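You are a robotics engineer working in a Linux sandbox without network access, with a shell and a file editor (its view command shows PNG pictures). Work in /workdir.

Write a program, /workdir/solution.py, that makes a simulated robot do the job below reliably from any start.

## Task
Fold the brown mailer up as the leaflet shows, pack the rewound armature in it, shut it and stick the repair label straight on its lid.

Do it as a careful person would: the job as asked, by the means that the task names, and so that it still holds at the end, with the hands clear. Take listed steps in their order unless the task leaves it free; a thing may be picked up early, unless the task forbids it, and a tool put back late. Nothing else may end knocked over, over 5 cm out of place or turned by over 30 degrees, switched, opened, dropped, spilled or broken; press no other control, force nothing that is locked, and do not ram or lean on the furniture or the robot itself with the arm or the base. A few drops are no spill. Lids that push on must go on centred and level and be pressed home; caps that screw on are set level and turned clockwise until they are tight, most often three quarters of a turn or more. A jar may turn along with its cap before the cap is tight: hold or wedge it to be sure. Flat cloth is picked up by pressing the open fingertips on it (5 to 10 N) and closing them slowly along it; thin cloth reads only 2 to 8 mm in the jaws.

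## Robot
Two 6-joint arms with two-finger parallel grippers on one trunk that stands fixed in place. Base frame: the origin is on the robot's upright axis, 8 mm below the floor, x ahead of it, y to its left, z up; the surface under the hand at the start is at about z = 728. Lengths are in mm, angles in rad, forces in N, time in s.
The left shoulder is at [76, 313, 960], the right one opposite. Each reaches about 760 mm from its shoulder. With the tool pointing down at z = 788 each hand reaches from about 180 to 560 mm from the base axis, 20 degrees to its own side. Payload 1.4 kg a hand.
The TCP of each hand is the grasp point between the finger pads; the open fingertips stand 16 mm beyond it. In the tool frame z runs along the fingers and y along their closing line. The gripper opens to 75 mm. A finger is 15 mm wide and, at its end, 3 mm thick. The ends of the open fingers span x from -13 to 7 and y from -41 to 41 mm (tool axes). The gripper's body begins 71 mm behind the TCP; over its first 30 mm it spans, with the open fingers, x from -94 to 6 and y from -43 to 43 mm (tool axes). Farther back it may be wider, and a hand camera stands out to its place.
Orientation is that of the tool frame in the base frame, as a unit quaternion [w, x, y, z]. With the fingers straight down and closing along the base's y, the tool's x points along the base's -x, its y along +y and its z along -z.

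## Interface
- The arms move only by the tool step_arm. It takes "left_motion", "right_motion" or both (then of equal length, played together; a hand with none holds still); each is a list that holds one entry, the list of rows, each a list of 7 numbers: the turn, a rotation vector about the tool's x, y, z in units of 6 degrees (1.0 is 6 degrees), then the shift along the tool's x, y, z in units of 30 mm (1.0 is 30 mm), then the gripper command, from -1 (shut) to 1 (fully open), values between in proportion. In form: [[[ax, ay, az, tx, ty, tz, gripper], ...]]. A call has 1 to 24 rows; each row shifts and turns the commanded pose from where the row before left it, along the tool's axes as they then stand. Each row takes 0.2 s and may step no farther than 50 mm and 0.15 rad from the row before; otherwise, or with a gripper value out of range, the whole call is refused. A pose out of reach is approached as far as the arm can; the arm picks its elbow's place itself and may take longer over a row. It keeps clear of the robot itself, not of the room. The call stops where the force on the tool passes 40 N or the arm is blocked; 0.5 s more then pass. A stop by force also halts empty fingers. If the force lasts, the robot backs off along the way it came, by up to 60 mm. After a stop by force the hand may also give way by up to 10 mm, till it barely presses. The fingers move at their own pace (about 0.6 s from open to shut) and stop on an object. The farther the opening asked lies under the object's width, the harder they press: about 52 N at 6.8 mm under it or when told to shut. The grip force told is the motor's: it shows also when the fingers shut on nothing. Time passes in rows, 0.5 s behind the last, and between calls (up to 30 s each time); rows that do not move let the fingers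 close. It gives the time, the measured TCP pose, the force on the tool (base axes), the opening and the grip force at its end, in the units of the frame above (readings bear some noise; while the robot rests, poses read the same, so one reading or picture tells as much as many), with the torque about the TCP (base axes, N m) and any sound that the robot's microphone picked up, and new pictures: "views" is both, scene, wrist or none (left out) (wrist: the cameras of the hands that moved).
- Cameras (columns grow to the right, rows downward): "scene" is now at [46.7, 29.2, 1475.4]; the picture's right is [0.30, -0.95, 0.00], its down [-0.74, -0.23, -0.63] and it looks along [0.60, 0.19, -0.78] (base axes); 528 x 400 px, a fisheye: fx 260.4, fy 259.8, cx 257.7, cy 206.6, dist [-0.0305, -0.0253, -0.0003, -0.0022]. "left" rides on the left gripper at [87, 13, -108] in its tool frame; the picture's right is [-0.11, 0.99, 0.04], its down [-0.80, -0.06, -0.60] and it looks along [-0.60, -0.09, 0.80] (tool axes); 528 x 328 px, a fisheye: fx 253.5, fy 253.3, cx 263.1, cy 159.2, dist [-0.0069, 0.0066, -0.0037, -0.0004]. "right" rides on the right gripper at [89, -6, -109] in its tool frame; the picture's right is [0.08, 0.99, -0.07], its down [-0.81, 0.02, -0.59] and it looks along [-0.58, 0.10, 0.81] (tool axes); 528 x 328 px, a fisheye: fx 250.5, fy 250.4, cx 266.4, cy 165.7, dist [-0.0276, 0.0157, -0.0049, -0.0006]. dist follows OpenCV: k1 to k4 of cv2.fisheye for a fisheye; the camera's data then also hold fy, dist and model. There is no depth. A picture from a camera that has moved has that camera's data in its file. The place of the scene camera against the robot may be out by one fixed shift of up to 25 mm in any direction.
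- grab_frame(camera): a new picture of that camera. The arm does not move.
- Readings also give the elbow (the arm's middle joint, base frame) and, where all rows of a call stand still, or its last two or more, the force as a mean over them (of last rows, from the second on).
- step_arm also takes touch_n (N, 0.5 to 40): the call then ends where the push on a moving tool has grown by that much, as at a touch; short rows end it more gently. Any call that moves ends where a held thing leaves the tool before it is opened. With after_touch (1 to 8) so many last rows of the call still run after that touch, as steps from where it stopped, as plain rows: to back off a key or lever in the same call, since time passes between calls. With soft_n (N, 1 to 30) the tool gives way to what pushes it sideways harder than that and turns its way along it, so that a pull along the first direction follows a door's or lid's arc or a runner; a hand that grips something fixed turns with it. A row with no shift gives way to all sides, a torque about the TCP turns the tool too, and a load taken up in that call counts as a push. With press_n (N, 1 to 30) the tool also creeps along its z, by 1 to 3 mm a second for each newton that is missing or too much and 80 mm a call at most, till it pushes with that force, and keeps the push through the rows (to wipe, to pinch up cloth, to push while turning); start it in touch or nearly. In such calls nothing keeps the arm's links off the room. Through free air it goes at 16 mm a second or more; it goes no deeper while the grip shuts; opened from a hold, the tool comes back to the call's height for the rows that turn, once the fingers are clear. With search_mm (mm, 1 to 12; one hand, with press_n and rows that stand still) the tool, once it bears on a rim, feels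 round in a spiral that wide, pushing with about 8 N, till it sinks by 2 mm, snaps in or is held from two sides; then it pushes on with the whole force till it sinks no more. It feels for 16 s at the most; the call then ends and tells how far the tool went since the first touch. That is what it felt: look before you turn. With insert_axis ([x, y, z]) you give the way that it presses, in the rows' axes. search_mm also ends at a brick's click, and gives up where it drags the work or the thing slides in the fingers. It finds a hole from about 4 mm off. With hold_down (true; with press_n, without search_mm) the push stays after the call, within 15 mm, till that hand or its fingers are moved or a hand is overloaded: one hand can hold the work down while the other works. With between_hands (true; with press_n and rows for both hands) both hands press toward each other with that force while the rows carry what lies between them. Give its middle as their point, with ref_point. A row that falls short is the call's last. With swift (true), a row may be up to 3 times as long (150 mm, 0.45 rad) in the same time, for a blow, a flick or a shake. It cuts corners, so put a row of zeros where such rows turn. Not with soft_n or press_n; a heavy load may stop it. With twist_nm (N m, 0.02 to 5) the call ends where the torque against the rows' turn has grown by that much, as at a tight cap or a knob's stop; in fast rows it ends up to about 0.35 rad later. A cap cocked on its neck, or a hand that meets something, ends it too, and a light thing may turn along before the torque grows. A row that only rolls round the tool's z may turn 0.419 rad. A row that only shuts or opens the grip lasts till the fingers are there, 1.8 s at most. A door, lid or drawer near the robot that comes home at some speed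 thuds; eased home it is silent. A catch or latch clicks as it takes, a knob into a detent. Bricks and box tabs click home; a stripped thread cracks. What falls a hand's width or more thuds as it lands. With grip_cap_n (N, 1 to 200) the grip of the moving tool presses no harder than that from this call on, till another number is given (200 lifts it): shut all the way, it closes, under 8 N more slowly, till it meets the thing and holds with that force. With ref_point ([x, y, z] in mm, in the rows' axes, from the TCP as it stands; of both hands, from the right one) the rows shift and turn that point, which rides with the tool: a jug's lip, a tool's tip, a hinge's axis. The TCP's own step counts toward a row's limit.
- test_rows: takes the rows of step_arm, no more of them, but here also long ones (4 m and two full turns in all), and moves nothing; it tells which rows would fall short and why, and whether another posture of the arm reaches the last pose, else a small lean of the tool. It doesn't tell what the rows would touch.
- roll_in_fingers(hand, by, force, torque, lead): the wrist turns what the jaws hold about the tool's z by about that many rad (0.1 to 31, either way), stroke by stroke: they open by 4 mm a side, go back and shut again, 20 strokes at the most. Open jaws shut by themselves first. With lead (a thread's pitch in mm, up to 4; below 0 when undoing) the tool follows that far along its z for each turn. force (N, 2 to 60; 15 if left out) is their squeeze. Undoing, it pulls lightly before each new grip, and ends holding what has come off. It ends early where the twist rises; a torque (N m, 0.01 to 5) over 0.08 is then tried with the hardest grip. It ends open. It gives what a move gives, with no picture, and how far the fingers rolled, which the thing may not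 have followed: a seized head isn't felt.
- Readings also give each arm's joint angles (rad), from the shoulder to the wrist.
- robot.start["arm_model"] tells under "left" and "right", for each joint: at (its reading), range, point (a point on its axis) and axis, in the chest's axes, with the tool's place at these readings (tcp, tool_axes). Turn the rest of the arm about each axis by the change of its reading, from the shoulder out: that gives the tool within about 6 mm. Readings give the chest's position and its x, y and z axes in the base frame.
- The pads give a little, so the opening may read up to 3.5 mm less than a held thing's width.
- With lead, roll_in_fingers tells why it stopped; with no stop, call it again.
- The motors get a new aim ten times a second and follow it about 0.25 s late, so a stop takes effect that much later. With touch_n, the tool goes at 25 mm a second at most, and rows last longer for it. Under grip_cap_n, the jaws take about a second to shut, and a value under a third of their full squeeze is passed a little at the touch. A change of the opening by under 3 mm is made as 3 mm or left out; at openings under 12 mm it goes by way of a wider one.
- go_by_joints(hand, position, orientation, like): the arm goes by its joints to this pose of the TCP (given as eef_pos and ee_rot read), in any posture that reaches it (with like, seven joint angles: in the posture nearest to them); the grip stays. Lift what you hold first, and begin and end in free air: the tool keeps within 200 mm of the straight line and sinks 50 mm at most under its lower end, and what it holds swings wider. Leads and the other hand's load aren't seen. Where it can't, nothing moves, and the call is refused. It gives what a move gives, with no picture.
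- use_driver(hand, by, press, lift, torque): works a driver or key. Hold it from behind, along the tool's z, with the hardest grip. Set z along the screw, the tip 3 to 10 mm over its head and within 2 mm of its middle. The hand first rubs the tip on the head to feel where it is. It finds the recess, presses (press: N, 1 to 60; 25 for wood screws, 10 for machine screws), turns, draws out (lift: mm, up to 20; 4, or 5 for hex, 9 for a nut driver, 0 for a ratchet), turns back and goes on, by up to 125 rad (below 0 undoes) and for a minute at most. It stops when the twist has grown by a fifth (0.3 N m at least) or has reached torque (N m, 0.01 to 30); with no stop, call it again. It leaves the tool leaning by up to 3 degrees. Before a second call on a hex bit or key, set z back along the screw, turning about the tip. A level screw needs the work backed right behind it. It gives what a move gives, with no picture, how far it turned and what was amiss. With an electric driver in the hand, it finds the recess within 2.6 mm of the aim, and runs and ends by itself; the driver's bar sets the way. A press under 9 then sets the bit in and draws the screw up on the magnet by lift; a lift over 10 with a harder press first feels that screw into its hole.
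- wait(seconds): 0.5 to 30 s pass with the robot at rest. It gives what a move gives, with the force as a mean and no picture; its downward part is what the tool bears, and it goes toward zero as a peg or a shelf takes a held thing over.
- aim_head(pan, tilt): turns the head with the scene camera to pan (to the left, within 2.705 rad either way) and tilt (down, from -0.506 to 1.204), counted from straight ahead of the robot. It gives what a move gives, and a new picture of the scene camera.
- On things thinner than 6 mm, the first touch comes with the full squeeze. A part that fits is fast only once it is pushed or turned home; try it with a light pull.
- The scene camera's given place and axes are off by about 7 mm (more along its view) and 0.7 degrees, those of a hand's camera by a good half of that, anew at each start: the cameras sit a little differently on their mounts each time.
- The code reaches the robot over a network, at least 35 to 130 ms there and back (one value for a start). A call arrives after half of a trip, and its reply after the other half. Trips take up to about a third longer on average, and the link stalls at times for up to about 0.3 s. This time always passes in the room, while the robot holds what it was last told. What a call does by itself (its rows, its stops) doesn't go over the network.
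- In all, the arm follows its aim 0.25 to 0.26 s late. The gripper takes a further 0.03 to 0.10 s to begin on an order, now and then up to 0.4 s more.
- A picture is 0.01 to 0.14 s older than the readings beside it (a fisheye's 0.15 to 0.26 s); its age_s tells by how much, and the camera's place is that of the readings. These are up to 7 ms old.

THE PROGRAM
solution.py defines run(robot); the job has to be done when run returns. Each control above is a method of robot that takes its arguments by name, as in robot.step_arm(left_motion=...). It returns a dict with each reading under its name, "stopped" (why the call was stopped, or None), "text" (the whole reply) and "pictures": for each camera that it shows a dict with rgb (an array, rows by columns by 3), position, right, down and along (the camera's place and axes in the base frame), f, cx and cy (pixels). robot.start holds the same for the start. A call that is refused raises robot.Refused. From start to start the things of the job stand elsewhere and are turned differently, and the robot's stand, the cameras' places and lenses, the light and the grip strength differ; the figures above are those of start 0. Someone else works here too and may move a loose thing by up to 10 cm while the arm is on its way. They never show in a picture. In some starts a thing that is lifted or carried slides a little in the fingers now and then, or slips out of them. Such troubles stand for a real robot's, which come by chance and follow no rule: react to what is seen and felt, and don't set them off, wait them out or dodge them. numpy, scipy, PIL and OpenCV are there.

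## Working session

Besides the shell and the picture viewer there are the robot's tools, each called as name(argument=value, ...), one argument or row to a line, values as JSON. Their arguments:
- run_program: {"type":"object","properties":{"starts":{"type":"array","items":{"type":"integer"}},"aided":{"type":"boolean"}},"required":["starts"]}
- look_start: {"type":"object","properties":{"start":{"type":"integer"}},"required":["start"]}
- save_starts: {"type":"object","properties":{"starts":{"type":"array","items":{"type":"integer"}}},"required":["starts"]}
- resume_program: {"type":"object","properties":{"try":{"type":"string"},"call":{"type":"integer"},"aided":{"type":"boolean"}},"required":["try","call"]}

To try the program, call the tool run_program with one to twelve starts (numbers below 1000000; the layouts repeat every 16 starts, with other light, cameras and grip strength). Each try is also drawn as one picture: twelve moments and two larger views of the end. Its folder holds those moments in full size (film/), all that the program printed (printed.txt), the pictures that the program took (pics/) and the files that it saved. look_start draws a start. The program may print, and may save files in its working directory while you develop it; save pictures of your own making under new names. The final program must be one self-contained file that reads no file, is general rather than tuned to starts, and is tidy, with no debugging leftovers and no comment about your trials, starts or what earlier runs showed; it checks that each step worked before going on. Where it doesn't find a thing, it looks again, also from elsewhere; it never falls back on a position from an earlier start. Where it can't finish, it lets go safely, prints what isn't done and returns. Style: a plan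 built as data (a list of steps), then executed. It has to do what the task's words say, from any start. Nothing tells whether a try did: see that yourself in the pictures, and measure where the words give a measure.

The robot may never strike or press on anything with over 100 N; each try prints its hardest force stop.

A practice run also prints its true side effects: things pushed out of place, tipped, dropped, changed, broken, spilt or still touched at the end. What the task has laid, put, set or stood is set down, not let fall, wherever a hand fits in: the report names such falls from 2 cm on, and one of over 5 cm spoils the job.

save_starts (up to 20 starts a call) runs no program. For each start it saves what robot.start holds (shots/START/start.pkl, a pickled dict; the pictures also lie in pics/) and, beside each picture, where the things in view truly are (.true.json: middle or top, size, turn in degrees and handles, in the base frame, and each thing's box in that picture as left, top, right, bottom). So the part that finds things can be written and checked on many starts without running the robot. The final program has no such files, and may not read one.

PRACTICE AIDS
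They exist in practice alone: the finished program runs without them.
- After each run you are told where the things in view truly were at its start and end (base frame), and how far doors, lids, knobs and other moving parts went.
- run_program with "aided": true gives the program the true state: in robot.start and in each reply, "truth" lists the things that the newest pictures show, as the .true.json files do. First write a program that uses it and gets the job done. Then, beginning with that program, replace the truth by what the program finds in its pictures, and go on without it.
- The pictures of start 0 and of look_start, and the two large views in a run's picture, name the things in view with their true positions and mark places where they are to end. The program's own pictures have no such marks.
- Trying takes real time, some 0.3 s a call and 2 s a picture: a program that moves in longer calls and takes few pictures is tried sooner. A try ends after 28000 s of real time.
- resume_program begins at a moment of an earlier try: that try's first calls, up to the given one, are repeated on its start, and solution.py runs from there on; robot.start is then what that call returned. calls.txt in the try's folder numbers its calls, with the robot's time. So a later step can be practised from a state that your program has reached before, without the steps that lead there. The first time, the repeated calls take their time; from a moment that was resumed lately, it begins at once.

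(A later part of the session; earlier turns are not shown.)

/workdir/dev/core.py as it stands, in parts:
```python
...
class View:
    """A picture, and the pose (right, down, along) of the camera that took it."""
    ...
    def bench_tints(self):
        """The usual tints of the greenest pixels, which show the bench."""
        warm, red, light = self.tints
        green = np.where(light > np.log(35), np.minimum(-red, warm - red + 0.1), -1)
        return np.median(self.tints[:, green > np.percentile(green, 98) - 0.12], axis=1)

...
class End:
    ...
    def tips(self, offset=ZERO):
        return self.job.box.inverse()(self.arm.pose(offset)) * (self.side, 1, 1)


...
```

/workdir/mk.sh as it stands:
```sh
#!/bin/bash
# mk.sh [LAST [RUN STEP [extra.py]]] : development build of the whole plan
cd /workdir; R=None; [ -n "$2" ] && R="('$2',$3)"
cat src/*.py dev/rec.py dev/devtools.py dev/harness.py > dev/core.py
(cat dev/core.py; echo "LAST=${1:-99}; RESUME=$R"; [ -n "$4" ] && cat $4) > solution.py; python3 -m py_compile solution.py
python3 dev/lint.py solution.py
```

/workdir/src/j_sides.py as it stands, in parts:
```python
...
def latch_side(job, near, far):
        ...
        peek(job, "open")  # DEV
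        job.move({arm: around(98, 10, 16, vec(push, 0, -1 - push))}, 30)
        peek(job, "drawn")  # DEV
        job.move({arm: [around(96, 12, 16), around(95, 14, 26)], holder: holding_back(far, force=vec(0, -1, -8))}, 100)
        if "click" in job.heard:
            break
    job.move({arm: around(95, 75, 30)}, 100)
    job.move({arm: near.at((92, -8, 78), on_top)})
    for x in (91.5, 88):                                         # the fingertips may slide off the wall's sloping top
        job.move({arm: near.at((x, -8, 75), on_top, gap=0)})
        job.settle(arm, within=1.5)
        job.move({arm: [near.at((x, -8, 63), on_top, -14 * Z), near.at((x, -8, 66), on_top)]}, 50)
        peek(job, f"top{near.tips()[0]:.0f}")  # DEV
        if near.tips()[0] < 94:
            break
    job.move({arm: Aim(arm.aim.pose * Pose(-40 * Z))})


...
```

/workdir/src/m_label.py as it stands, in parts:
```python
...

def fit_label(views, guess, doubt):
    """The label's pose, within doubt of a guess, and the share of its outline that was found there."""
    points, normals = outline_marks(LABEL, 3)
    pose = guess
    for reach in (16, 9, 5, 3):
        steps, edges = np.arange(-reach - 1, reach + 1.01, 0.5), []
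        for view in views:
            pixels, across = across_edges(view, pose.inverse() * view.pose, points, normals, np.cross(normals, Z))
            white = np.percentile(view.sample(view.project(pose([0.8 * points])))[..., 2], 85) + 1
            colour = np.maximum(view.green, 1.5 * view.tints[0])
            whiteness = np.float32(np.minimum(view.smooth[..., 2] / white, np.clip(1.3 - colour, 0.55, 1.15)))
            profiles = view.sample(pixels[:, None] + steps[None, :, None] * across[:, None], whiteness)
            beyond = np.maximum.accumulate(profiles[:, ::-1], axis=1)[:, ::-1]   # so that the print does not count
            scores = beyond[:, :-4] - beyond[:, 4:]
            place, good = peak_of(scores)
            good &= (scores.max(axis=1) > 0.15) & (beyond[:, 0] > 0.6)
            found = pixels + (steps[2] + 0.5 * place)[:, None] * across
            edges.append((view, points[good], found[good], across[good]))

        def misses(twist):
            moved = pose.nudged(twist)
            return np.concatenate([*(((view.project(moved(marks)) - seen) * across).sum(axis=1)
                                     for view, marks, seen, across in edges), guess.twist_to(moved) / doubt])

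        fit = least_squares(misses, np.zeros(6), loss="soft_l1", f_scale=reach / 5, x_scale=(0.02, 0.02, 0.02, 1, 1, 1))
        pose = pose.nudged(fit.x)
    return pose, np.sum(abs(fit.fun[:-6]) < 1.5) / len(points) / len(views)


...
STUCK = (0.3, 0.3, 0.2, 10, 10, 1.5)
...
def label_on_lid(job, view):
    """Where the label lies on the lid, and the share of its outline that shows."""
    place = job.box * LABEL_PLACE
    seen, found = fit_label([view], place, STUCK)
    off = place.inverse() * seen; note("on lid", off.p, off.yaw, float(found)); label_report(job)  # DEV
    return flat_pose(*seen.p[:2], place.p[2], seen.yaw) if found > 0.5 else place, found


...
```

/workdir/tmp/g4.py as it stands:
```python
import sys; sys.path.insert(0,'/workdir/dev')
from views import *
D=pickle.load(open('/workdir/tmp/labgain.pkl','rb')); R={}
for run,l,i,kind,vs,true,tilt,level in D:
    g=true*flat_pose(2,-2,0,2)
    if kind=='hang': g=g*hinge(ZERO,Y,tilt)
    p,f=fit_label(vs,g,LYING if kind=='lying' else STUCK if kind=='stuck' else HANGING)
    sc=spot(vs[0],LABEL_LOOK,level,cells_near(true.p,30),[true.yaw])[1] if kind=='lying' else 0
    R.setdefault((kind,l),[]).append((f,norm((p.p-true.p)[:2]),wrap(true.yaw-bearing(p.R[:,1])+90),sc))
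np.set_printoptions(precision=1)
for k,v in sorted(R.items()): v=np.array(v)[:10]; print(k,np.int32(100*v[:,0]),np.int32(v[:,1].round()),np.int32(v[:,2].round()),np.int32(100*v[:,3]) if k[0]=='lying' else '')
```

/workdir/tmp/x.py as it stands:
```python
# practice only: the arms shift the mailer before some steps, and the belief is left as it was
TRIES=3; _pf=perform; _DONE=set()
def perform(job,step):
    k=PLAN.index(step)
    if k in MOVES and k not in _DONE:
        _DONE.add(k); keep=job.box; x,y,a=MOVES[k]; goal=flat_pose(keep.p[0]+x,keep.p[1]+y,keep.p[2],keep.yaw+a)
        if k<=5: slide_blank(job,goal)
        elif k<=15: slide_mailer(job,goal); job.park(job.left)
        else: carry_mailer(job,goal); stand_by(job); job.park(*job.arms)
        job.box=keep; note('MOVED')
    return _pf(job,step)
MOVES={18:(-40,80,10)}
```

```bash
cd /workdir && cat > tmp/e.py <<'EOF'
import sys; sys.path.insert(0,'dev'); from ed import *
sub('m_label','def fit_label(views, guess, doubt):','def fit_label(views, guess, doubt, first_reach=16):')
sub('m_label','for reach in (16, 9, 5, 3):','for reach in (first_reach, 9, 5, 3):')
sub('m_label','fit_label([view], place, STUCK)','fit_label([view], place, STUCK, 10)')
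EOF
python3 tmp/e.py; ./mk.sh 99 "" "" dev/twice.py; sed -i "s/STUCK if kind=='stuck' else HANGING)/STUCK if kind=='stuck' else HANGING,10 if kind=='stuck' else 16)/; s/g=true\*flat_pose(2,-2,0,2)/g=true*flat_pose(3,-5,0,2)/" tmp/g4.py; python3 tmp/g4.py | grep stuck
cat > dev/fault_gain.py <<'EOF'
# practice only: both hands' cameras are overexposed, so that the bench's green reads GLARE in their first picture
TRIES=2; _vi=View.__init__; _GAIN={}
def _bright(s,p):
    _vi(s,p)
    if p['rgb'].shape[0]<390:
        g=_GAIN.setdefault(p['f'],max(1,GLARE/(np.exp(s.bench_tints()[2])-4)))
        _vi(s,{**p,'rgb':np.uint8(np.clip(p['rgb']*g,0,255))})
View.__init__=_bright
EOF
(cat dev/fault_gain.py; echo GLARE=228) > tmp/x.py; ./mk.sh 99 "" "" tmp/x.py
```

```text
('stuck', 0) [100 100 100 100 100 100 100 100 100 100] [1 1 1 1 3 1 1 5 2 1] [-1  1  0  0  0  0  0  0 -1  0] 
('stuck', 190) [ 98 100  98  87 100 100 100 100 100 100] [ 3  1  1 14  2  1  1  5  1  2] [ 0  1  0  4  0  0 -1  0 -1  0] 
('stuck', 215) [100  98 100 100 100 100 100 100 100 100] [2 2 1 2 3 0 1 6 1 1] [ 0  1  0  1  0  0  0  0 -1  0] 
('stuck', 245) [100  58 100  53 100 100 100 100 100 100] [ 1  7  2 11  3  0  1  6  4  4] [-1 13  0 11 -1  0 -1  0 -1  0] 
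```

run_program(
  starts=[1018,65,60],
  aided=true,
)

```text
start 1018: the program ran to its end; ended at 932 s after 619 calls; force stops 0; side effects: none; picture: runs/137_start1018/film.png
truly, at the start (base frame, mm): brown mailer middle [393.0, 54.0, 731.0], turned 175.0 degrees; rewound armature middle [394.0, 345.0, 748.0], turned 145.0 degrees; brown mailer inside top [393.0, 50.0, 733.0], turned 175.0 degrees; repair label middle [414.0, -255.0, 805.0], turned -122.0 degrees; brown mailer right lid wing middle [272.0, -85.0, 731.0], turned to 0.0 degrees (shut 90.0, open 0.0); brown mailer right back ear middle [272.0, -9.0, 731.0], turned to 0.0 degrees (shut 90.0, open 0.0); brown mailer lid middle [380.0, -96.0, 731.0], turned to -0.0 degrees (shut 90.0, open 0.0); brown mailer right front ear middle [286.0, 139.0, 731.0], turned to -0.0 degrees (shut 90.0, open 0.0); brown mailer tuck flap middle [373.0, -166.0, 731.0], turned to -0.0 degrees (shut 90.0, open 0.0); brown mailer back wall middle [386.0, -22.0, 731.0], turned to -0.0 degrees (shut 90.0, open 0.0); brown mailer right outer wall middle [266.0, 66.0, 731.0], turned to -0.0 degrees (shut 90.0, open 0.0); brown mailer right wall top middle [233.0, 69.0, 731.0], turned to -0.0 degrees (shut 90.0, open 0.0); brown mailer front wall middle [400.0, 129.0, 731.0], turned to 0.0 degrees (shut 90.0, open 0.0); brown mailer right inner wall middle [201.0, 72.0, 731.0], turned to -0.0 degrees (shut 90.0, open 0.0); brown mailer left lid wing middle [487.0, -105.0, 731.0], turned to 0.0 degrees (shut 90.0, open 0.0); label feeder middle [457.0, -281.0, 767.0], turned -122.0 degrees
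truly, at the end (base frame, mm): repair label middle [406.0, 156.0, 790.0], turned -62.0 degrees; brown mailer left wall top middle [348.0, 256.0, 791.0], turned to 83.9 degrees (shut 90.0, open 0.0); brown mailer left lid wing middle [354.0, 248.0, 767.0], turned to 93.5 degrees (shut 90.0, open 0.0); brown mailer left outer wall middle [346.0, 259.0, 761.0], turned to 89.6 degrees (shut 90.0, open 0.0); brown mailer left inner wall middle [350.0, 252.0, 762.0], turned to 95.3 degrees (shut 90.0, open 0.0); label feeder middle [457.0, -281.0, 767.0], turned -122.0 degrees; brown mailer lid middle [394.0, 172.0, 788.0], turned to 91.5 degrees (shut 90.0, open 0.0); brown mailer back wall middle [434.0, 194.0, 761.0], turned to 91.3 degrees (shut 90.0, open 0.0); brown mailer front wall middle [353.0, 150.0, 760.0], turned to 89.1 degrees (shut 90.0, open 0.0); brown mailer right wall top middle [440.0, 89.0, 790.0], turned to 84.2 degrees (shut 90.0, open 0.0); brown mailer right inner wall middle [438.0, 92.0, 762.0], turned to 95.1 degrees (shut 90.0, open 0.0); brown mailer right outer wall middle [442.0, 86.0, 761.0], turned to 89.6 degrees (shut 90.0, open 0.0); leaflet middle [689.0, 189.0, 862.0], turned -69.0 degrees
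truly, parts that move: brown mailer right lid wing turns from 90 (shut) to 0 (open) degrees: 0 at the start, 0 to 172 on the way, 91.4 at the end; brown mailer right back ear turns from 90 (shut) to 0 (open) degrees: 0 at the start, -17.8 to 151.8 on the way, 89.4 at the end; brown mailer lid turns from 90 (shut) to 0 (open) degrees: -0 at the start, -0.9 to 91.5 on the way, 91.5 at the end; brown mailer right front ear turns from 90 (shut) to 0 (open) degrees: -0 at the start, -13 to 166.2 on the way, 89.4 at the end; brown mailer tuck flap turns from 90 (shut) to 0 (open) degrees: -0 at the start, -5.2 to 127.2 on the way, 88.1 at the end; brown mailer back wall turns from 90 (shut) to 0 (open) degrees: -0 at the start, -0 to 144.1 on the way, 91.3 at the end; brown mailer right outer wall turns from 90 (shut) to 0 (open) degrees: -0 at the start, -0 to 90.4 on the way, 89.6 at the end; brown mailer right wall top turns from 90 (shut) to 0 (open) degrees: -0 at the start, -0 to 95.2 on the way, 84.2 at the end

start 65: the program ran to its end; ended at 843 s after 596 calls; force stops 0; side effects: none; picture: runs/137_start65/film.png
truly, at the start (base frame, mm): brown mailer middle [443.0, 69.0, 726.0], turned -62.0 degrees; rewound armature middle [551.0, 354.0, 742.0], turned 0.0 degrees; brown mailer inside top [447.0, 71.0, 727.0], turned -62.0 degrees; repair label middle [325.0, -393.0, 800.0], turned -102.0 degrees; label feeder middle [374.0, -403.0, 762.0], turned -102.0 degrees; brown mailer left inner wall middle [352.0, 239.0, 726.0], turned to -0.0 degrees (shut 90.0, open 0.0); brown mailer left wall top middle [367.0, 211.0, 726.0], turned to -0.0 degrees (shut 90.0, open 0.0); brown mailer left back ear middle [454.0, 206.0, 726.0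], turned to 0.0 degrees (shut 90.0, open 0.0); brown mailer left outer wall middle [382.0, 182.0, 726.0], turned to -0.0 degrees (shut 90.0, open 0.0); brown mailer left lid wing middle [524.0, 236.0, 726.0], turned to 0.0 degrees (shut 90.0, open 0.0)
truly, at the end (base frame, mm): repair label middle [413.0, 23.0, 784.0], turned -76.0 degrees; label feeder middle [373.0, -403.0, 762.0], turned -103.0 degrees; brown mailer left wall top middle [381.0, 139.0, 784.0], turned to 93.8 degrees (shut 90.0, open 0.0); brown mailer left outer wall middle [381.0, 142.0, 755.0], turned to 89.6 degrees (shut 90.0, open 0.0); brown mailer left inner wall middle [382.0, 135.0, 755.0], turned to 85.5 degrees (shut 90.0, open 0.0); brown mailer left lid wing middle [385.0, 131.0, 761.0], turned to 91.9 degrees (shut 90.0, open 0.0); brown mailer lid middle [406.0, 47.0, 782.0], turned to 91.5 degrees (shut 90.0, open 0.0); brown mailer right wall top middle [430.0, -45.0, 784.0], turned to 93.9 degrees (shut 90.0, open 0.0); brown mailer back wall middle [450.0, 59.0, 755.0], turned to 91.3 degrees (shut 90.0, open 0.0); brown mailer front wall middle [361.0, 35.0, 755.0], turned to 89.1 degrees (shut 90.0, open 0.0); brown mailer right outer wall middle [431.0, -48.0, 755.0], turned to 89.6 degrees (shut 90.0, open 0.0); brown mailer right inner wall middle [430.0, -41.0, 755.0], turned to 85.4 degrees (shut 90.0, open 0.0)
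truly, parts that move: brown mailer left inner wall turns from 90 (shut) to 0 (open) degrees: -0 at the start, -1.5 to 111.3 on the way, 85.5 at the end; brown mailer left wall top turns from 90 (shut) to 0 (open) degrees: -0 at the start, -1.5 to 98.3 on the way, 93.8 at the end; brown mailer left back ear turns from 90 (shut) to 0 (open) degrees: 0 at the start, -26 to 153.7 on the way, 89.4 at the end; brown mailer left outer wall turns from 90 (shut) to 0 (open) degrees: -0 at the start, -0.1 to 90.5 on the way, 89.6 at the end; brown mailer left lid wing turns from 90 (shut) to 0 (open) degrees: 0 at the start, -1.2 to 172 on the way, 91.9 at the end; brown mailer left front ear turns from 90 (shut) to 0 (open) degrees: -0 at the start, -14.2 to 170.6 on the way, 89.4 at the end; brown mailer front wall turns from 90 (shut) to 0 (open) degrees: 0 at the start, 0 to 143.2 on the way, 89.1 at the end; brown mailer back wall turns from 90 (shut) to 0 (open) degrees: -0 at the start, -0 to 147.1 on the way, 91.3 at the end

start 60: the program ran to its end; ended at 925 s after 618 calls; force stops 0; side effects: none; picture: runs/137_start60/film.png
truly, at the start (base frame, mm): brown mailer middle [457.0, 77.0, 725.0], turned 133.0 degrees; rewound armature middle [487.0, 368.0, 742.0], turned -130.0 degrees; brown mailer inside top [454.0, 75.0, 727.0], turned 133.0 degrees; repair label middle [509.0, -291.0, 799.0], turned -107.0 degrees; brown mailer left lid wing middle [420.0, -104.0, 725.0], turned to 0.0 degrees (shut 90.0, open 0.0); brown mailer tuck flap middle [294.0, -73.0, 725.0], turned to -0.0 degrees (shut 90.0, open 0.0); brown mailer lid middle [346.0, -25.0, 725.0], turned to -0.0 degrees (shut 90.0, open 0.0); brown mailer left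 back ear middle [480.0, -57.0, 725.0], turned to 0.0 degrees (shut 90.0, open 0.0); brown mailer back wall middle [401.0, 26.0, 725.0], turned to -0.0 degrees (shut 90.0, open 0.0); brown mailer left outer wall middle [544.0, -17.0, 725.0], turned to -0.0 degrees (shut 90.0, open 0.0); label feeder middle [556.0, -306.0, 761.0], turned -107.0 degrees; brown mailer left wall top middle [566.0, -41.0, 725.0], turned to -0.0 degrees (shut 90.0, open 0.0); brown mailer right lid wing middle [273.0, 55.0, 725.0], turned to 0.0 degrees (shut 90.0, open 0.0); brown mailer left inner wall middle [588.0, -64.0, 725.0], turned to -0.0 degrees (shut 90.0, open 0.0); brown mailer right back ear middle [324.0, 111.0, 725.0], turned to 0.0 degrees (shut 90.0, open 0.0); brown mailer left front ear middle [589.0, 44.0, 725.0], turned to -0.0 degrees (shut 90.0, open 0.0)
truly, at the end (base frame, mm): brown mailer middle [422.0, 93.0, 725.0], turned -85.0 degrees; repair label middle [426.0, 66.0, 784.0], turned -86.0 degrees; brown mailer left wall top middle [414.0, 187.0, 784.0], turned to 94.5 degrees (shut 90.0, open 0.0); brown mailer left outer wall middle [414.0, 191.0, 755.0], turned to 89.6 degrees (shut 90.0, open 0.0); brown mailer left inner wall middle [415.0, 184.0, 755.0], turned to 84.8 degrees (shut 90.0, open 0.0); brown mailer left lid wing middle [417.0, 178.0, 761.0], turned to 92.8 degrees (shut 90.0, open 0.0); label feeder middle [553.0, -307.0, 761.0], turned -106.0 degrees; brown mailer lid middle [423.0, 93.0, 782.0], turned to 91.5 degrees (shut 90.0, open 0.0); brown mailer front wall middle [376.0, 89.0, 755.0], turned to 89.1 degrees (shut 90.0, open 0.0); brown mailer back wall middle [468.0, 96.0, 755.0], turned to 91.3 degrees (shut 90.0, open 0.0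); brown mailer right wall top middle [430.0, -2.0, 784.0], turned to 94.1 degrees (shut 90.0, open 0.0); brown mailer right outer wall middle [431.0, -6.0, 755.0], turned to 89.6 degrees (shut 90.0, open 0.0); brown mailer right inner wall middle [430.0, 1.0, 755.0], turned to 85.2 degrees (shut 90.0, open 0.0)
truly, parts that move: brown mailer left lid wing turns from 90 (shut) to 0 (open) degrees: 0 at the start, -0.4 to 172 on the way, 92.8 at the end; brown mailer tuck flap turns from 90 (shut) to 0 (open) degrees: -0 at the start, -1.5 to 130.3 on the way, 88.1 at the end; brown mailer lid turns from 90 (shut) to 0 (open) degrees: -0 at the start, -2.1 to 91.5 on the way, 91.5 at the end; brown mailer left back ear turns from 90 (shut) to 0 (open) degrees: 0 at the start, -16.2 to 144.3 on the way, 89.4 at the end; brown mailer back wall turns from 90 (shut) to 0 (open) degrees: -0 at the start, -0 to 143.4 on the way, 91.3 at the end; brown mailer left outer wall turns from 90 (shut) to 0 (open) degrees: -0 at the start, -0 to 90.4 on the way, 89.6 at the end; brown mailer left wall top turns from 90 (shut) to 0 (open) degrees: -0 at the start, -1.5 to 98.5 on the way, 94.5 at the end; brown mailer right lid wing turns from 90 (shut) to 0 (open) degrees: 0 at the start, 0 to 172 on the way, 92.5 at the end
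```

```bash
cd /workdir && ./sum.sh; for d in runs/137_*; do grep -oE "calib [0-9]+ [0-9.]+|packed \[[^]]*\]|armature [^|]*|shift [^|]*|label \[[^|]*|behind [^|]*|on lid [^|]*" $d/out.txt | tr '\n' ';'; echo; done
```

```text
== 137_start60 last 618:20 slides 0 FB 86/85 86/66 ears 102/85/98/92 draws 2 95/94 wings 93/93/37 lid 92/88 ARM [-1.5 9.9 21.5 LAB [-0.2 -7.4 -0.5] -1.1   NEAR roll_side:r-2
== 137_start65 last 596:20 slides 0 FB 85/87 85/73 ears 101/91/102/90 draws 2 95/94 wings 92/90/42 lid 92/88 ARM [0.5 10.2 20.5 LAB [-0.8 -5.1 -0.5] -1.0   STOP (right hand): the held thing left 551, 'latch_side')] 
== 137_start1018 last 619:20 slides 0 FB 85/85 85/66 ears 101/82/98/90 draws 2 84/84 wings 94/91/44 lid 92/88 ARM [0.2 6.8 21.5 LAB [1.5 -0.1 -0.5] -0.6   STOP (right hand): the held thing left 549, 'latch_side')] 
calib 8 1.6;armature [400. 348. 722.6] 145.0 0.89 ;calib 24 1.5;packed [0.1 0.2 0.1];armature [372. 492. 731.9] -180.0 0.94 ;shift 6 [2.6 -1.5 0.3] ;packed [1.1 1.7 1.1];label [414.4 -257.5 811.1] -31.3 0.63 0.94 ;label [413.9 -257.1 811.9] -31.3 0.67 0.96 ;behind 0.1 ;on lid [1.3 -2. 0.5] -1.5 0.9 ;on lid [2.7 -1. 1.4] -0.8 1.0 ;
calib 8 0.7;armature [480. 380. 720.5] -130.0 0.90 ;calib 24 1.6;packed [0. 0.4 0.1];armature [376. 460. 721.4] -180.0 0.88 ;shift 6 [7.3 -0.8 0.9] ;packed [1.2 1.9 1.4];label [495.7 -293.9 799.1] -17.1 0.70 0.98 ;behind 0.1 ;on lid [-0.8 -4.5 -0.6] -0.6 0.9 ;on lid [0.3 -5.1 0.4] -0.1 1.0 ;
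calib 8 2.2;calib 24 1.6;packed [0.1 0.4 0.2];armature [552. 360. 725.] 0.0 0.91 ;shift -6 [-0.8 -3. 0. ] ;packed [1.2 1.5 2.2];label [312.5 -392.2 800.4] -13.6 0.57 0.92 ;label [314.8 -392.8 800.4] -13.4 0.61 0.96 ;behind -0.2 ;on lid [-0.1 -4.3 0.2] -0.9 0.9 ;on lid [-0.9 -4.3 0.5] -0.6 1.0 ;
```

```bash
cd /workdir; grep -E "roll_side|learn_exactly" runs/137_start1018/out.txt | cut -c1-900; cat > tmp/q.py <<'EOF'
import glob,re
for r in sorted(glob.glob('runs/12[67]_*')+glob.glob('runs/13[27]_*')):
    o=[]
    for l in open(r+'/out.txt'):
        if 'roll_side (' in l:
            t=l[l.rfind('.drawn'):]
            o.append(f"{l.count('.drawn')}d "+' '.join(re.findall(r'top\d+|[LR]t=\d+|True|False',t.split('look')[0])))
    print(r[5:],' || '.join(o))
EOF
python3 tmp/q.py; grep -ci click runs/136_start101[12]/calls.txt
```

```text
calib 24 1.5 | #131 4:learn_exactly frame [-0.4 1.7 -2.4] (318, 116, -12) | 
 look |  .tilt tilt 3 B=81 |  .scooped err -4,-1,0 B=87 lid=4 Ri=9 Ro=26 Rt=10 |  .rolled err -3,-1,0 Rfe=90 Ri=61 Ro=89 Rt=95 | STOPPED row 2 (right hand): the held thing left the tool; the commanded pose is no [(1588, 'roll_side'), (1549, 'latch_side')] |  .open Ri=107 Rt=73 |  .drawn F=88 Ri=99 Rt=81 |  .top94 |  .top93 Ri=95 Rt=84 | True |  look err 2,0,-1 lid=1 | UNR grip_back:1507l(12, 0, '4') #319 11:roll_side (360, 142, -85) err 2,0,-1 | 
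 look err 2,0,-1 |  .tilt err 4,-1,-1 tilt 7 B=91 |  .scooped err 7,-0,-1 Li=8 Lo=26 Lt=9 |  .rolled err 7,-1,-1 Lbe=89 Lfe=92 Li=60 Lo=90 Lt=98 |  .open err 6,-0,-2 Li=106 Lt=74 |  .drawn err 6,-0,-2 Li=99 Lt=82 |  .top92 err 6,-1,-2 Li=95 | True |  look err 2,1,-1 | #374 12:roll_side (360, 143, -85) err 2,1,-1 | 
126_start141 1d Rt=82 top94 Rt=87 True || 1d top94 Lt=94 True
126_start49 1d Rt=81 top92 Rt=95 True || 1d top95 Lt=95 top88 True
126_start52 1d Rt=82 top93 Rt=94 True || 1d Lt=81 top94 Lt=95 top88 True
126_start55 1d Rt=81 top93 Rt=94 True || 1d Lt=81 top93 True
126_start56 1d Rt=82 top92 Rt=88 True || 1d Lt=82 top93 Lt=95 True
126_start57 1d Rt=82 top92 Rt=95 True || 1d Lt=81 top92 Lt=95 True
126_start58 1d Rt=81 top92 Rt=95 True || 1d Lt=81 top89 Lt=94 True
126_start60 
126_start62 1d Rt=81 top93 Rt=88 True || 1d Lt=81 top90 Lt=92 True
126_start63 1d Rt=82 top93 Rt=95 True || 1d Lt=81 top92 Lt=95 True
126_start64 1d Rt=82 top93 Rt=92 True || 1d Lt=81 top93 Lt=90 True
127_start141 1d Rt=81 top90 Rt=91 True || 1d Lt=80 top91 Lt=94 True
127_start56 1d Rt=82 top93 Rt=94 True || 1d Lt=82 top92 Lt=94 True
127_start60 1d Rt=82 top94 Rt=89 top88 Rt=95 True || 1d Lt=81 top92 Lt=90 True
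127_start65 1d Rt=82 top91 Rt=87 True || 1d Lt=81 top95 Lt=89 top91 Lt=95 True
127_start66 2d Rt=81 top92 Rt=95 True || 1d Lt=81 top92 Lt=92 True
127_start67 1d Rt=82 top94 Rt=95 top89 True || 1d Lt=82 top95 top89 Lt=95 True
127_start68 1d Rt=82 top94 Rt=90 True || 1d Lt=82 top94 Lt=95 True
127_start69 1d Rt=81 top93 Rt=95 True || 1d Lt=81 top92 Lt=94 True
127_start70 2d Rt=81 top92 Rt=87 True || 2d Lt=82 top91 Lt=94 True
127_start71 1d Rt=82 top93 Rt=91 True || 1d Lt=80 top96 Lt=89 top86 Lt=94 True
132_start72 3d Rt=80 top92 Rt=95 True || 1d Lt=81 top91 Lt=95 True
132_start78 1d Rt=82 top94 Rt=86 top88 Rt=95 True || 2d Lt=81 top94 Lt=89 top90 Lt=93 True
137_start1018 1d Rt=81 top94 top93 Rt=84 True || 1d Lt=82 top92 True
137_start60 1d Rt=83 top94 Rt=95 True || 1d Lt=81 top93 Lt=95 True
137_start65 1d Rt=82 top93 Rt=95 True || 1d Lt=81 top91 Lt=95 True
runs/136_start1011/calls.txt:0
runs/136_start1012/calls.txt:0
```

```bash
cd /workdir && cat > tmp/e.py <<'EOF'
import sys; sys.path.insert(0,'dev'); from ed import *
sub('j_sides',"for x in (91.5, 88):                                         # the","for x in (91.5, 88, 85):                                     # the")
sub('j_sides',"if near.tips()[0] < 94:","if near.tips()[0] < 91:")
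EOF
python3 tmp/e.py; grep -n -A7 "for x in (91.5" src/j_sides.py; ./mk.sh 99 "" "" dev/twice.py
```

```text
171:    for x in (91.5, 88, 85):                                     # the fingertips may slide off the wall's sloping top
172-        job.move({arm: near.at((x, -8, 75), on_top, gap=0)})
173-        job.settle(arm, within=1.5)
174-        job.move({arm: [near.at((x, -8, 63), on_top, -14 * Z), near.at((x, -8, 66), on_top)]}, 50)
175-        peek(job, f"top{near.tips()[0]:.0f}")  # DEV
176-        if near.tips()[0] < 91:
177-            break
178-    job.move({arm: Aim(arm.aim.pose * Pose(-40 * Z))})
```

run_program(
  starts=[1018,1011,1012,79,80,92],
  aided=true,
)

```text
start 1018: the program ran to its end; ended at 925 s after 629 calls; force stops 0; side effects: none; picture: runs/138_start1018/film.png
truly, at the start (base frame, mm): brown mailer middle [393.0, 54.0, 731.0], turned 175.0 degrees; rewound armature middle [394.0, 345.0, 748.0], turned 145.0 degrees; brown mailer inside top [393.0, 50.0, 733.0], turned 175.0 degrees; repair label middle [414.0, -255.0, 805.0], turned -122.0 degrees; brown mailer right lid wing middle [272.0, -85.0, 731.0], turned to 0.0 degrees (shut 90.0, open 0.0); brown mailer right back ear middle [272.0, -9.0, 731.0], turned to 0.0 degrees (shut 90.0, open 0.0); brown mailer lid middle [380.0, -96.0, 731.0], turned to -0.0 degrees (shut 90.0, open 0.0); brown mailer right front ear middle [286.0, 139.0, 731.0], turned to -0.0 degrees (shut 90.0, open 0.0); brown mailer tuck flap middle [373.0, -166.0, 731.0], turned to -0.0 degrees (shut 90.0, open 0.0); brown mailer back wall middle [386.0, -22.0, 731.0], turned to -0.0 degrees (shut 90.0, open 0.0); brown mailer right outer wall middle [266.0, 66.0, 731.0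], turned to -0.0 degrees (shut 90.0, open 0.0); brown mailer right wall top middle [233.0, 69.0, 731.0], turned to -0.0 degrees (shut 90.0, open 0.0); brown mailer front wall middle [400.0, 129.0, 731.0], turned to 0.0 degrees (shut 90.0, open 0.0); brown mailer right inner wall middle [201.0, 72.0, 731.0], turned to -0.0 degrees (shut 90.0, open 0.0); brown mailer left lid wing middle [487.0, -105.0, 731.0], turned to 0.0 degrees (shut 90.0, open 0.0); label feeder middle [457.0, -281.0, 767.0], turned -122.0 degrees
truly, at the end (base frame, mm): repair label middle [412.0, 97.0, 790.0], turned -59.0 degrees; brown mailer left wall top middle [352.0, 193.0, 790.0], turned to 92.5 degrees (shut 90.0, open 0.0); label feeder middle [456.0, -282.0, 767.0], turned -121.0 degrees; brown mailer left outer wall middle [351.0, 196.0, 761.0], turned to 89.5 degrees (shut 90.0, open 0.0); brown mailer left lid wing middle [359.0, 186.0, 767.0], turned to 92.6 degrees (shut 90.0, open 0.0); brown mailer left inner wall middle [354.0, 189.0, 761.0], turned to 86.8 degrees (shut 90.0, open 0.0); brown mailer lid middle [402.0, 112.0, 788.0], turned to 91.5 degrees (shut 90.0, open 0.0); brown mailer back wall middle [441.0, 135.0, 761.0], turned to 91.3 degrees (shut 90.0, open 0.0); brown mailer tuck flap middle [364.0, 89.0, 760.0], turned to 88.1 degrees (shut 90.0, open 0.0); brown mailer front wall middle [362.0, 87.0, 760.0], turned to 89.1 degrees (shut 90.0, open 0.0); brown mailer right wall top middle [452.0, 30.0, 790.0], turned to 93.6 degrees (shut 90.0, open 0.0); brown mailer right inner wall middle [450.0, 34.0, 761.0], turned to 85.7 degrees (shut 90.0, open 0.0); brown mailer right outer wall middle [453.0, 27.0, 761.0], turned to 89.6 degrees (shut 90.0, open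 0.0); leaflet middle [689.0, 189.0, 862.0], turned -69.0 degrees
truly, parts that move: brown mailer right lid wing turns from 90 (shut) to 0 (open) degrees: 0 at the start, 0 to 172 on the way, 92.8 at the end; brown mailer right back ear turns from 90 (shut) to 0 (open) degrees: 0 at the start, -20.2 to 148.9 on the way, 89.4 at the end; brown mailer lid turns from 90 (shut) to 0 (open) degrees: -0 at the start, -1.3 to 91.5 on the way, 91.5 at the end; brown mailer right front ear turns from 90 (shut) to 0 (open) degrees: -0 at the start, -16.5 to 163.2 on the way, 89.4 at the end; brown mailer tuck flap turns from 90 (shut) to 0 (open) degrees: -0 at the start, -13.4 to 128.1 on the way, 88.1 at the end; brown mailer back wall turns from 90 (shut) to 0 (open) degrees: -0 at the start, -0 to 145 on the way, 91.3 at the end; brown mailer right outer wall turns from 90 (shut) to 0 (open) degrees: -0 at the start, -0.1 to 90.4 on the way, 89.6 at the end; brown mailer right wall top turns from 90 (shut) to 0 (open) degrees: -0 at the start, -0 to 97.3 on the way, 93.6 at the end

start 1011: the program ran to its end; ended at 896 s after 618 calls; force stops 0; side effects: none; picture: runs/138_start1011/film.png
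truly, at the start (base frame, mm): brown mailer middle [380.0, 21.0, 729.0], turned 110.0 degrees; rewound armature middle [446.0, 263.0, 746.0], turned 77.0 degrees; brown mailer inside top [377.0, 19.0, 731.0], turned 110.0 degrees; repair label middle [336.0, -315.0, 803.0], turned -94.0 degrees; brown mailer right back ear middle [271.0, 103.0, 729.0], turned to 0.0 degrees (shut 90.0, open 0.0); brown mailer right lid wing middle [202.0, 70.0, 729.0], turned to 0.0 degrees (shut 90.0, open 0.0); brown mailer left lid wing middle [277.0, -133.0, 729.0], turned to 0.0 degrees (shut 90.0, open 0.0); brown mailer right outer wall middle [336.0, 141.0, 729.0], turned to -0.0 degrees (shut 90.0, open 0.0); brown mailer lid middle [239.0, -31.0, 729.0], turned to -0.0 degrees (shut 90.0, open 0.0); brown mailer right wall top middle [325.0, 172.0, 729.0], turned to -0.0 degrees (shut 90.0, open 0.0); brown mailer back wall middle [309.0, -6.0, 729.0], turned to -0.0 degrees (shut 90.0, open 0.0); brown mailer tuck flap middle [173.0, -56.0, 729.0], turned to -0.0 degrees (shut 90.0, open 0.0); brown mailer left back ear middle [350.0, -113.0, 729.0], turned to 0.0 degrees (shut 90.0, open 0.0); brown mailer right inner wall middle [314.0, 202.0, 729.0], turned to -0.0 degrees (shut 90.0, open 0.0); brown mailer right front ear middle [410.0, 154.0, 729.0], turned to -0.0 degrees (shut 90.0, open 0.0); brown mailer left outer wall middle [425.0, -99.0, 729.0], turned to -0.0 degrees (shut 90.0, open 0.0)
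truly, at the end (base frame, mm): repair label middle [411.0, 72.0, 788.0], turned -88.0 degrees; label feeder middle [386.0, -318.0, 765.0], turned -94.0 degrees; brown mailer left wall top middle [404.0, 187.0, 788.0], turned to 94.3 degrees (shut 90.0, open 0.0); brown mailer left outer wall middle [404.0, 190.0, 759.0], turned to 89.5 degrees (shut 90.0, open 0.0); brown mailer left lid wing middle [406.0, 179.0, 765.0], turned to 89.7 degrees (shut 90.0, open 0.0); brown mailer left inner wall middle [404.0, 183.0, 759.0], turned to 85.0 degrees (shut 90.0, open 0.0); brown mailer lid middle [408.0, 92.0, 786.0], turned to 91.5 degrees (shut 90.0, open 0.0); brown mailer front wall middle [361.0, 90.0, 758.0], turned to 89.1 degrees (shut 90.0, open 0.0); brown mailer back wall middle [454.0, 94.0, 759.0], turned to 91.3 degrees (shut 90.0, open 0.0); brown mailer right wall top middle [412.0, -3.0, 788.0], turned to 93.9 degrees (shut 90.0, open 0.0); brown mailer right inner wall middle [412.0, 1.0, 759.0], turned to 85.4 degrees (shut 90.0, open 0.0); brown mailer right outer wall middle [412.0, -6.0, 759.0], turned to 89.5 degrees (shut 90.0, open 0.0); leaflet middle [693.0, 132.0, 860.0], turned -77.0 degrees
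truly, parts that move: brown mailer right back ear turns from 90 (shut) to 0 (open) degrees: 0 at the start, -19.4 to 154.1 on the way, 89.4 at the end; brown mailer right lid wing turns from 90 (shut) to 0 (open) degrees: 0 at the start, -0.1 to 172 on the way, 91.4 at the end; brown mailer left lid wing turns from 90 (shut) to 0 (open) degrees: 0 at the start, -0.3 to 170.7 on the way, 89.7 at the end; brown mailer right outer wall turns from 90 (shut) to 0 (open) degrees: -0 at the start, -0 to 90.4 on the way, 89.5 at the end; brown mailer lid turns from 90 (shut) to 0 (open) degrees: -0 at the start, -1.2 to 91.5 on the way, 91.5 at the end; brown mailer right wall top turns from 90 (shut) to 0 (open) degrees: -0 at the start, -0 to 98 on the way, 93.9 at the end; brown mailer back wall turns from 90 (shut) to 0 (open) degrees: -0 at the start, -0 to 144.7 on the way, 91.3 at the end; brown mailer tuck flap turns from 90 (shut) to 0 (open) degrees: -0 at the start, -2.4 to 129.3 on the way, 88.1 at the end

start 1012: the program ran to its end; ended at 878 s after 612 calls; force stops 0; side effects: none; picture: runs/138_start1012/film.png
truly, at the start (base frame, mm): brown mailer middle [442.0, 21.0, 715.0], turned -55.0 degrees; rewound armature middle [352.0, 258.0, 732.0], turned 174.0 degrees; brown mailer inside top [446.0, 23.0, 717.0], turned -55.0 degrees; repair label middle [428.0, -301.0, 789.0], turned -109.0 degrees; brown mailer front wall middle [381.0, -23.0, 715.0], turned to 0.0 degrees (shut 90.0, open 0.0); brown mailer left inner wall middle [331.0, 178.0, 715.0], turned to -0.0 degrees (shut 90.0, open 0.0); brown mailer right front ear middle [449.0, -116.0, 715.0], turned to -0.0 degrees (shut 90.0, open 0.0); brown mailer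 left wall top middle [349.0, 152.0, 715.0], turned to -0.0 degrees (shut 90.0, open 0.0); brown mailer left outer wall middle [368.0, 125.0, 715.0], turned to -0.0 degrees (shut 90.0, open 0.0); brown mailer left front ear middle [315.0, 71.0, 715.0], turned to -0.0 degrees (shut 90.0, open 0.0); brown mailer left back ear middle [436.0, 158.0, 715.0], turned to 0.0 degrees (shut 90.0, open 0.0); brown mailer right outer wall middle [517.0, -83.0, 715.0], turned to -0.0 degrees (shut 90.0, open 0.0); label feeder middle [475.0, -317.0, 751.0], turned -109.0 degrees; brown mailer right wall top middle [536.0, -110.0, 715.0], turned to -0.0 degrees (shut 90.0, open 0.0); brown mailer right inner wall middle [554.0, -136.0, 715.0], turned to -0.0 degrees (shut 90.0, open 0.0); brown mailer left lid wing middle [502.0, 196.0, 715.0], turned to 0.0 degrees (shut 90.0, open 0.0)
truly, at the end (base frame, mm): repair label middle [402.0, 78.0, 774.0], turned -86.0 degrees; brown mailer left wall top middle [388.0, 191.0, 774.0], turned to 94.7 degrees (shut 90.0, open 0.0); label feeder middle [471.0, -318.0, 751.0], turned -106.0 degrees; brown mailer left outer wall middle [388.0, 194.0, 745.0], turned to 89.6 degrees (shut 90.0, open 0.0); brown mailer left lid wing middle [390.0, 182.0, 751.0], turned to 91.8 degrees (shut 90.0, open 0.0); brown mailer left inner wall middle [388.0, 187.0, 745.0], turned to 84.6 degrees (shut 90.0, open 0.0); brown mailer lid middle [397.0, 96.0, 772.0], turned to 91.5 degrees (shut 90.0, open 0.0); brown mailer front wall middle [350.0, 92.0, 744.0], turned to 89.1 degrees (shut 90.0, open 0.0); brown mailer back wall middle [442.0, 100.0, 745.0], turned to 91.3 degrees (shut 90.0, open 0.0); brown mailer right wall top middle [405.0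, 1.0, 774.0], turned to 94.1 degrees (shut 90.0, open 0.0); brown mailer right inner wall middle [405.0, 5.0, 745.0], turned to 85.2 degrees (shut 90.0, open 0.0); brown mailer right outer wall middle [405.0, -2.0, 745.0], turned to 89.6 degrees (shut 90.0, open 0.0)
truly, parts that move: brown mailer front wall turns from 90 (shut) to 0 (open) degrees: 0 at the start, 0 to 143.8 on the way, 89.1 at the end; brown mailer left inner wall turns from 90 (shut) to 0 (open) degrees: -0 at the start, -0 to 110.6 on the way, 84.6 at the end; brown mailer right front ear turns from 90 (shut) to 0 (open) degrees: -0 at the start, -16.1 to 166.1 on the way, 89.4 at the end; brown mailer left wall top turns from 90 (shut) to 0 (open) degrees: -0 at the start, -0 to 98.1 on the way, 94.7 at the end; brown mailer left outer wall turns from 90 (shut) to 0 (open) degrees: -0 at the start, -0 to 90.4 on the way, 89.6 at the end; brown mailer left front ear turns from 90 (shut) to 0 (open) degrees: -0 at the start, -16.1 to 171.5 on the way, 89.4 at the end; brown mailer left back ear turns from 90 (shut) to 0 (open) degrees: 0 at the start, -24.1 to 149.3 on the way, 89.4 at the end; brown mailer right outer wall turns from 90 (shut) to 0 (open) degrees: -0 at the start, -0 to 90.4 on the way, 89.6 at the end

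start 79: the program ran to its end; ended at 909 s after 629 calls; force stops 0; side effects: none; picture: runs/138_start79/film.png
truly, at the start (base frame, mm): brown mailer middle [441.0, 135.0, 712.0], turned -78.0 degrees; rewound armature middle [536.0, 441.0, 728.0], turned 164.0 degrees; brown mailer inside top [445.0, 136.0, 713.0], turned -78.0 degrees; repair label middle [502.0, -206.0, 786.0], turned -64.0 degrees; brown mailer left inner wall middle [402.0, 323.0, 712.0], turned to -0.0 degrees (shut 90.0, open 0.0); label feeder middle [547.0, -184.0, 748.0], turned -64.0 degrees; brown mailer left wall top middle [408.0, 292.0, 712.0], turned to -0.0 degrees (shut 90.0, open 0.0); brown mailer left front ear middle [345.0, 232.0, 712.0], turned to -0.0 degrees (shut 90.0, open 0.0); brown mailer left outer wall middle [415.0, 260.0, 712.0], turned to -0.0 degrees (shut 90.0, open 0.0)
truly, at the end (base frame, mm): brown mailer middle [401.0, 161.0, 712.0], turned -60.0 degrees; repair label middle [412.0, 145.0, 770.0], turned -61.0 degrees; brown mailer left wall top middle [353.0, 243.0, 771.0], turned to 93.6 degrees (shut 90.0, open 0.0); brown mailer left lid wing middle [359.0, 236.0, 747.0], turned to 90.8 degrees (shut 90.0, open 0.0); brown mailer left outer wall middle [352.0, 246.0, 742.0], turned to 89.6 degrees (shut 90.0, open 0.0); brown mailer left inner wall middle [355.0, 240.0, 742.0], turned to 85.7 degrees (shut 90.0, open 0.0); brown mailer lid middle [402.0, 161.0, 769.0], turned to 91.5 degrees (shut 90.0, open 0.0); brown mailer back wall middle [441.0, 184.0, 741.0], turned to 91.3 degrees (shut 90.0, open 0.0); brown mailer tuck flap middle [363.0, 138.0, 740.0], turned to 88.1 degrees (shut 90.0, open 0.0);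 brown mailer front wall middle [361.0, 137.0, 741.0], turned to 89.1 degrees (shut 90.0, open 0.0); brown mailer right wall top middle [449.0, 79.0, 771.0], turned to 94.0 degrees (shut 90.0, open 0.0); label feeder middle [547.0, -185.0, 748.0], turned -62.0 degrees; brown mailer right inner wall middle [448.0, 82.0, 742.0], turned to 85.3 degrees (shut 90.0, open 0.0); brown mailer right outer wall middle [451.0, 76.0, 742.0], turned to 89.6 degrees (shut 90.0, open 0.0)
truly, parts that move: brown mailer left inner wall turns from 90 (shut) to 0 (open) degrees: -0 at the start, -0 to 112.7 on the way, 85.7 at the end; brown mailer left wall top turns from 90 (shut) to 0 (open) degrees: -0 at the start, -0 to 98.2 on the way, 93.6 at the end; brown mailer left front ear turns from 90 (shut) to 0 (open) degrees: -0 at the start, -16.3 to 172 on the way, 89.4 at the end; brown mailer left outer wall turns from 90 (shut) to 0 (open) degrees: -0 at the start, -0 to 90.4 on the way, 89.6 at the end; brown mailer left back ear turns from 90 (shut) to 0 (open) degrees: 0 at the start, -19.2 to 146.3 on the way, 89.4 at the end; brown mailer front wall turns from 90 (shut) to 0 (open) degrees: 0 at the start, 0 to 143.9 on the way, 89.1 at the end; brown mailer back wall turns from 90 (shut) to 0 (open) degrees: -0 at the start, -0 to 144.6 on the way, 91.3 at the end; brown mailer left lid wing turns from 90 (shut) to 0 (open) degrees: 0 at the start, -0.5 to 172 on the way, 90.8 at the end

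start 80: the program ran to its end; ended at 873 s after 620 calls; force stops 0; side effects: none; picture: runs/138_start80/film.png
truly, at the start (base frame, mm): brown mailer middle [391.0, 83.0, 729.0], turned 83.0 degrees; rewound armature middle [510.0, 301.0, 746.0], turned -170.0 degrees; brown mailer inside top [387.0, 83.0, 731.0], turned 83.0 degrees; repair label middle [393.0, -305.0, 803.0], turned -73.0 degrees; brown mailer left back ear middle [302.0, -22.0, 729.0], turned to 0.0 degrees (shut 90.0, open 0.0); brown mailer left lid wing middle [228.0, -6.0, 729.0], turned to 0.0 degrees (shut 90.0, open 0.0); brown mailer left wall top middle [370.0, -77.0, 729.0], turned to -0.0 degrees (shut 90.0, open 0.0); brown mailer left outer wall middle [374.0, -44.0, 729.0], turned to -0.0 degrees (shut 90.0, open 0.0); brown mailer left inner wall middle [366.0, -109.0, 729.0], turned to -0.0 degrees (shut 90.0, open 0.0); brown mailer back wall middle [315.0, 92.0, 729.0], turned to -0.0 degrees (shut 90.0, open 0.0); brown mailer lid middle [241.0, 102.0, 729.0], turned to -0.0 degrees (shut 90.0, open 0.0); brown mailer left front ear middle [450.0, -41.0, 729.0], turned to -0.0 degrees (shut 90.0, open 0.0); brown mailer tuck flap middle [171.0, 111.0, 729.0], turned to -0.0 degrees (shut 90.0, open 0.0); brown mailer front wall middle [466.0, 73.0, 729.0], turned to -0.0 degrees (shut 90.0, open 0.0); label feeder middle [441.0, -290.0, 765.0], turned -73.0 degrees; brown mailer right lid wing middle [256.0, 209.0, 729.0], turned to 0.0 degrees (shut 90.0, open 0.0)
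truly, at the end (base frame, mm): brown mailer middle [394.0, 104.0, 729.0], turned -59.0 degrees; repair label middle [406.0, 88.0, 788.0], turned -60.0 degrees; brown mailer left wall top middle [345.0, 186.0, 788.0], turned to 93.6 degrees (shut 90.0, open 0.0); label feeder middle [439.0, -292.0, 765.0], turned -72.0 degrees; brown mailer left outer wall middle [344.0, 189.0, 759.0], turned to 89.6 degrees (shut 90.0, open 0.0); brown mailer left lid wing middle [351.0, 180.0, 765.0], turned to 91.4 degrees (shut 90.0, open 0.0); brown mailer left inner wall middle [347.0, 183.0, 759.0], turned to 85.7 degrees (shut 90.0, open 0.0); brown mailer lid middle [394.0, 105.0, 786.0], turned to 91.5 degrees (shut 90.0, open 0.0); brown mailer back wall middle [433.0, 128.0, 759.0], turned to 91.3 degrees (shut 90.0, open 0.0); brown mailer front wall middle [354.0, 81.0, 759.0], turned to 89.1 degrees (shut 90.0, open 0.0); brown mailer right wall top middle [442.0, 23.0, 788.0], turned to 93.8 degrees (shut 90.0, open 0.0); brown mailer right inner wall middle [440.0, 26.0, 759.0], turned to 85.5 degrees (shut 90.0, open 0.0); brown mailer right outer wall middle [444.0, 20.0, 759.0], turned to 89.6 degrees (shut 90.0, open 0.0); winding wire reel middle [641.0, -589.0, 765.0], turned -173.0 degrees
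truly, parts that move: brown mailer left back ear turns from 90 (shut) to 0 (open) degrees: 0 at the start, -21.7 to 147.4 on the way, 89.4 at the end; brown mailer left lid wing turns from 90 (shut) to 0 (open) degrees: 0 at the start, 0 to 172 on the way, 91.4 at the end; brown mailer left wall top turns from 90 (shut) to 0 (open) degrees: -0 at the start, -1.5 to 97.8 on the way, 93.6 at the end; brown mailer left outer wall turns from 90 (shut) to 0 (open) degrees: -0 at the start, -0 to 90.4 on the way, 89.6 at the end; brown mailer left inner wall turns from 90 (shut) to 0 (open) degrees: -0 at the start, -1.5 to 111.3 on the way, 85.7 at the end; brown mailer back wall turns from 90 (shut) to 0 (open) degrees: -0 at the start, -0 to 145.6 on the way, 91.3 at the end; brown mailer lid turns from 90 (shut) to 0 (open) degrees: -0 at the start, -1.4 to 91.5 on the way, 91.5 at the end; brown mailer left front ear turns from 90 (shut) to 0 (open) degrees: -0 at the start, -15.7 to 172 on the way, 89.4 at the end

start 92: the program ran to its end; ended at 890 s after 654 calls; force stops 0; side effects: none; picture: runs/138_start92/film.png
truly, at the start (base frame, mm): brown mailer middle [457.0, 77.0, 725.0], turned 133.0 degrees; rewound armature middle [487.0, 368.0, 742.0], turned -130.0 degrees; brown mailer inside top [454.0, 75.0, 727.0], turned 133.0 degrees; repair label middle [509.0, -291.0, 799.0], turned -107.0 degrees; brown mailer right wall top middle [348.0, 196.0, 725.0], turned to -0.0 degrees (shut 90.0, open 0.0); brown mailer right outer wall middle [370.0, 172.0, 725.0], turned to -0.0 degrees (shut 90.0, open 0.0); brown mailer tuck flap middle [294.0, -73.0, 725.0], turned to -0.0 degrees (shut 90.0, open 0.0); brown mailer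 right inner wall middle [326.0, 219.0, 725.0], turned to -0.0 degrees (shut 90.0, open 0.0); brown mailer right back ear middle [324.0, 111.0, 725.0], turned to 0.0 degrees (shut 90.0, open 0.0); brown mailer lid middle [346.0, -25.0, 725.0], turned to -0.0 degrees (shut 90.0, open 0.0); brown mailer right front ear middle [433.0, 212.0, 725.0], turned to -0.0 degrees (shut 90.0, open 0.0); brown mailer left lid wing middle [420.0, -104.0, 725.0], turned to 0.0 degrees (shut 90.0, open 0.0); brown mailer right lid wing middle [273.0, 55.0, 725.0], turned to 0.0 degrees (shut 90.0, open 0.0); brown mailer back wall middle [401.0, 26.0, 725.0], turned to -0.0 degrees (shut 90.0, open 0.0); brown mailer left back ear middle [480.0, -57.0, 725.0], turned to 0.0 degrees (shut 90.0, open 0.0); brown mailer front wall middle [512.0, 129.0, 725.0], turned to 0.0 degrees (shut 90.0, open 0.0)
truly, at the end (base frame, mm): repair label middle [418.0, 69.0, 784.0], turned -84.0 degrees; brown mailer left wall top middle [402.0, 186.0, 784.0], turned to 94.7 degrees (shut 90.0, open 0.0); brown mailer left outer wall middle [402.0, 189.0, 755.0], turned to 89.6 degrees (shut 90.0, open 0.0); brown mailer left lid wing middle [405.0, 177.0, 761.0], turned to 92.1 degrees (shut 90.0, open 0.0); brown mailer left inner wall middle [402.0, 182.0, 755.0], turned to 84.6 degrees (shut 90.0, open 0.0); label feeder middle [555.0, -307.0, 761.0], turned -107.0 degrees; brown mailer lid middle [412.0, 91.0, 782.0], turned to 91.5 degrees (shut 90.0, open 0.0); brown mailer front wall middle [365.0, 86.0, 755.0], turned to 89.1 degrees (shut 90.0, open 0.0); brown mailer back wall middle [458.0, 96.0, 755.0], turned to 91.3 degrees (shut 90.0, open 0.0); brown mailer right wall top middle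 [422.0, -3.0, 784.0], turned to 94.2 degrees (shut 90.0, open 0.0); brown mailer right outer wall middle [423.0, -7.0, 755.0], turned to 89.6 degrees (shut 90.0, open 0.0); brown mailer right inner wall middle [422.0, 0.0, 755.0], turned to 85.1 degrees (shut 90.0, open 0.0)
truly, parts that move: brown mailer right wall top turns from 90 (shut) to 0 (open) degrees: -0 at the start, -0 to 98.4 on the way, 94.2 at the end; brown mailer right outer wall turns from 90 (shut) to 0 (open) degrees: -0 at the start, -0 to 90.5 on the way, 89.6 at the end; brown mailer tuck flap turns from 90 (shut) to 0 (open) degrees: -0 at the start, -1.5 to 128.5 on the way, 88.1 at the end; brown mailer right inner wall turns from 90 (shut) to 0 (open) degrees: -0 at the start, -0 to 109.4 on the way, 85.1 at the end; brown mailer right back ear turns from 90 (shut) to 0 (open) degrees: 0 at the start, -13.5 to 157.4 on the way, 89.4 at the end; brown mailer lid turns from 90 (shut) to 0 (open) degrees: -0 at the start, -2.1 to 91.5 on the way, 91.5 at the end; brown mailer right front ear turns from 90 (shut) to 0 (open) degrees: -0 at the start, -21.5 to 161.6 on the way, 89.4 at the end; brown mailer left lid wing turns from 90 (shut) to 0 (open) degrees: 0 at the start, -0.1 to 172 on the way, 92.1 at the end
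```

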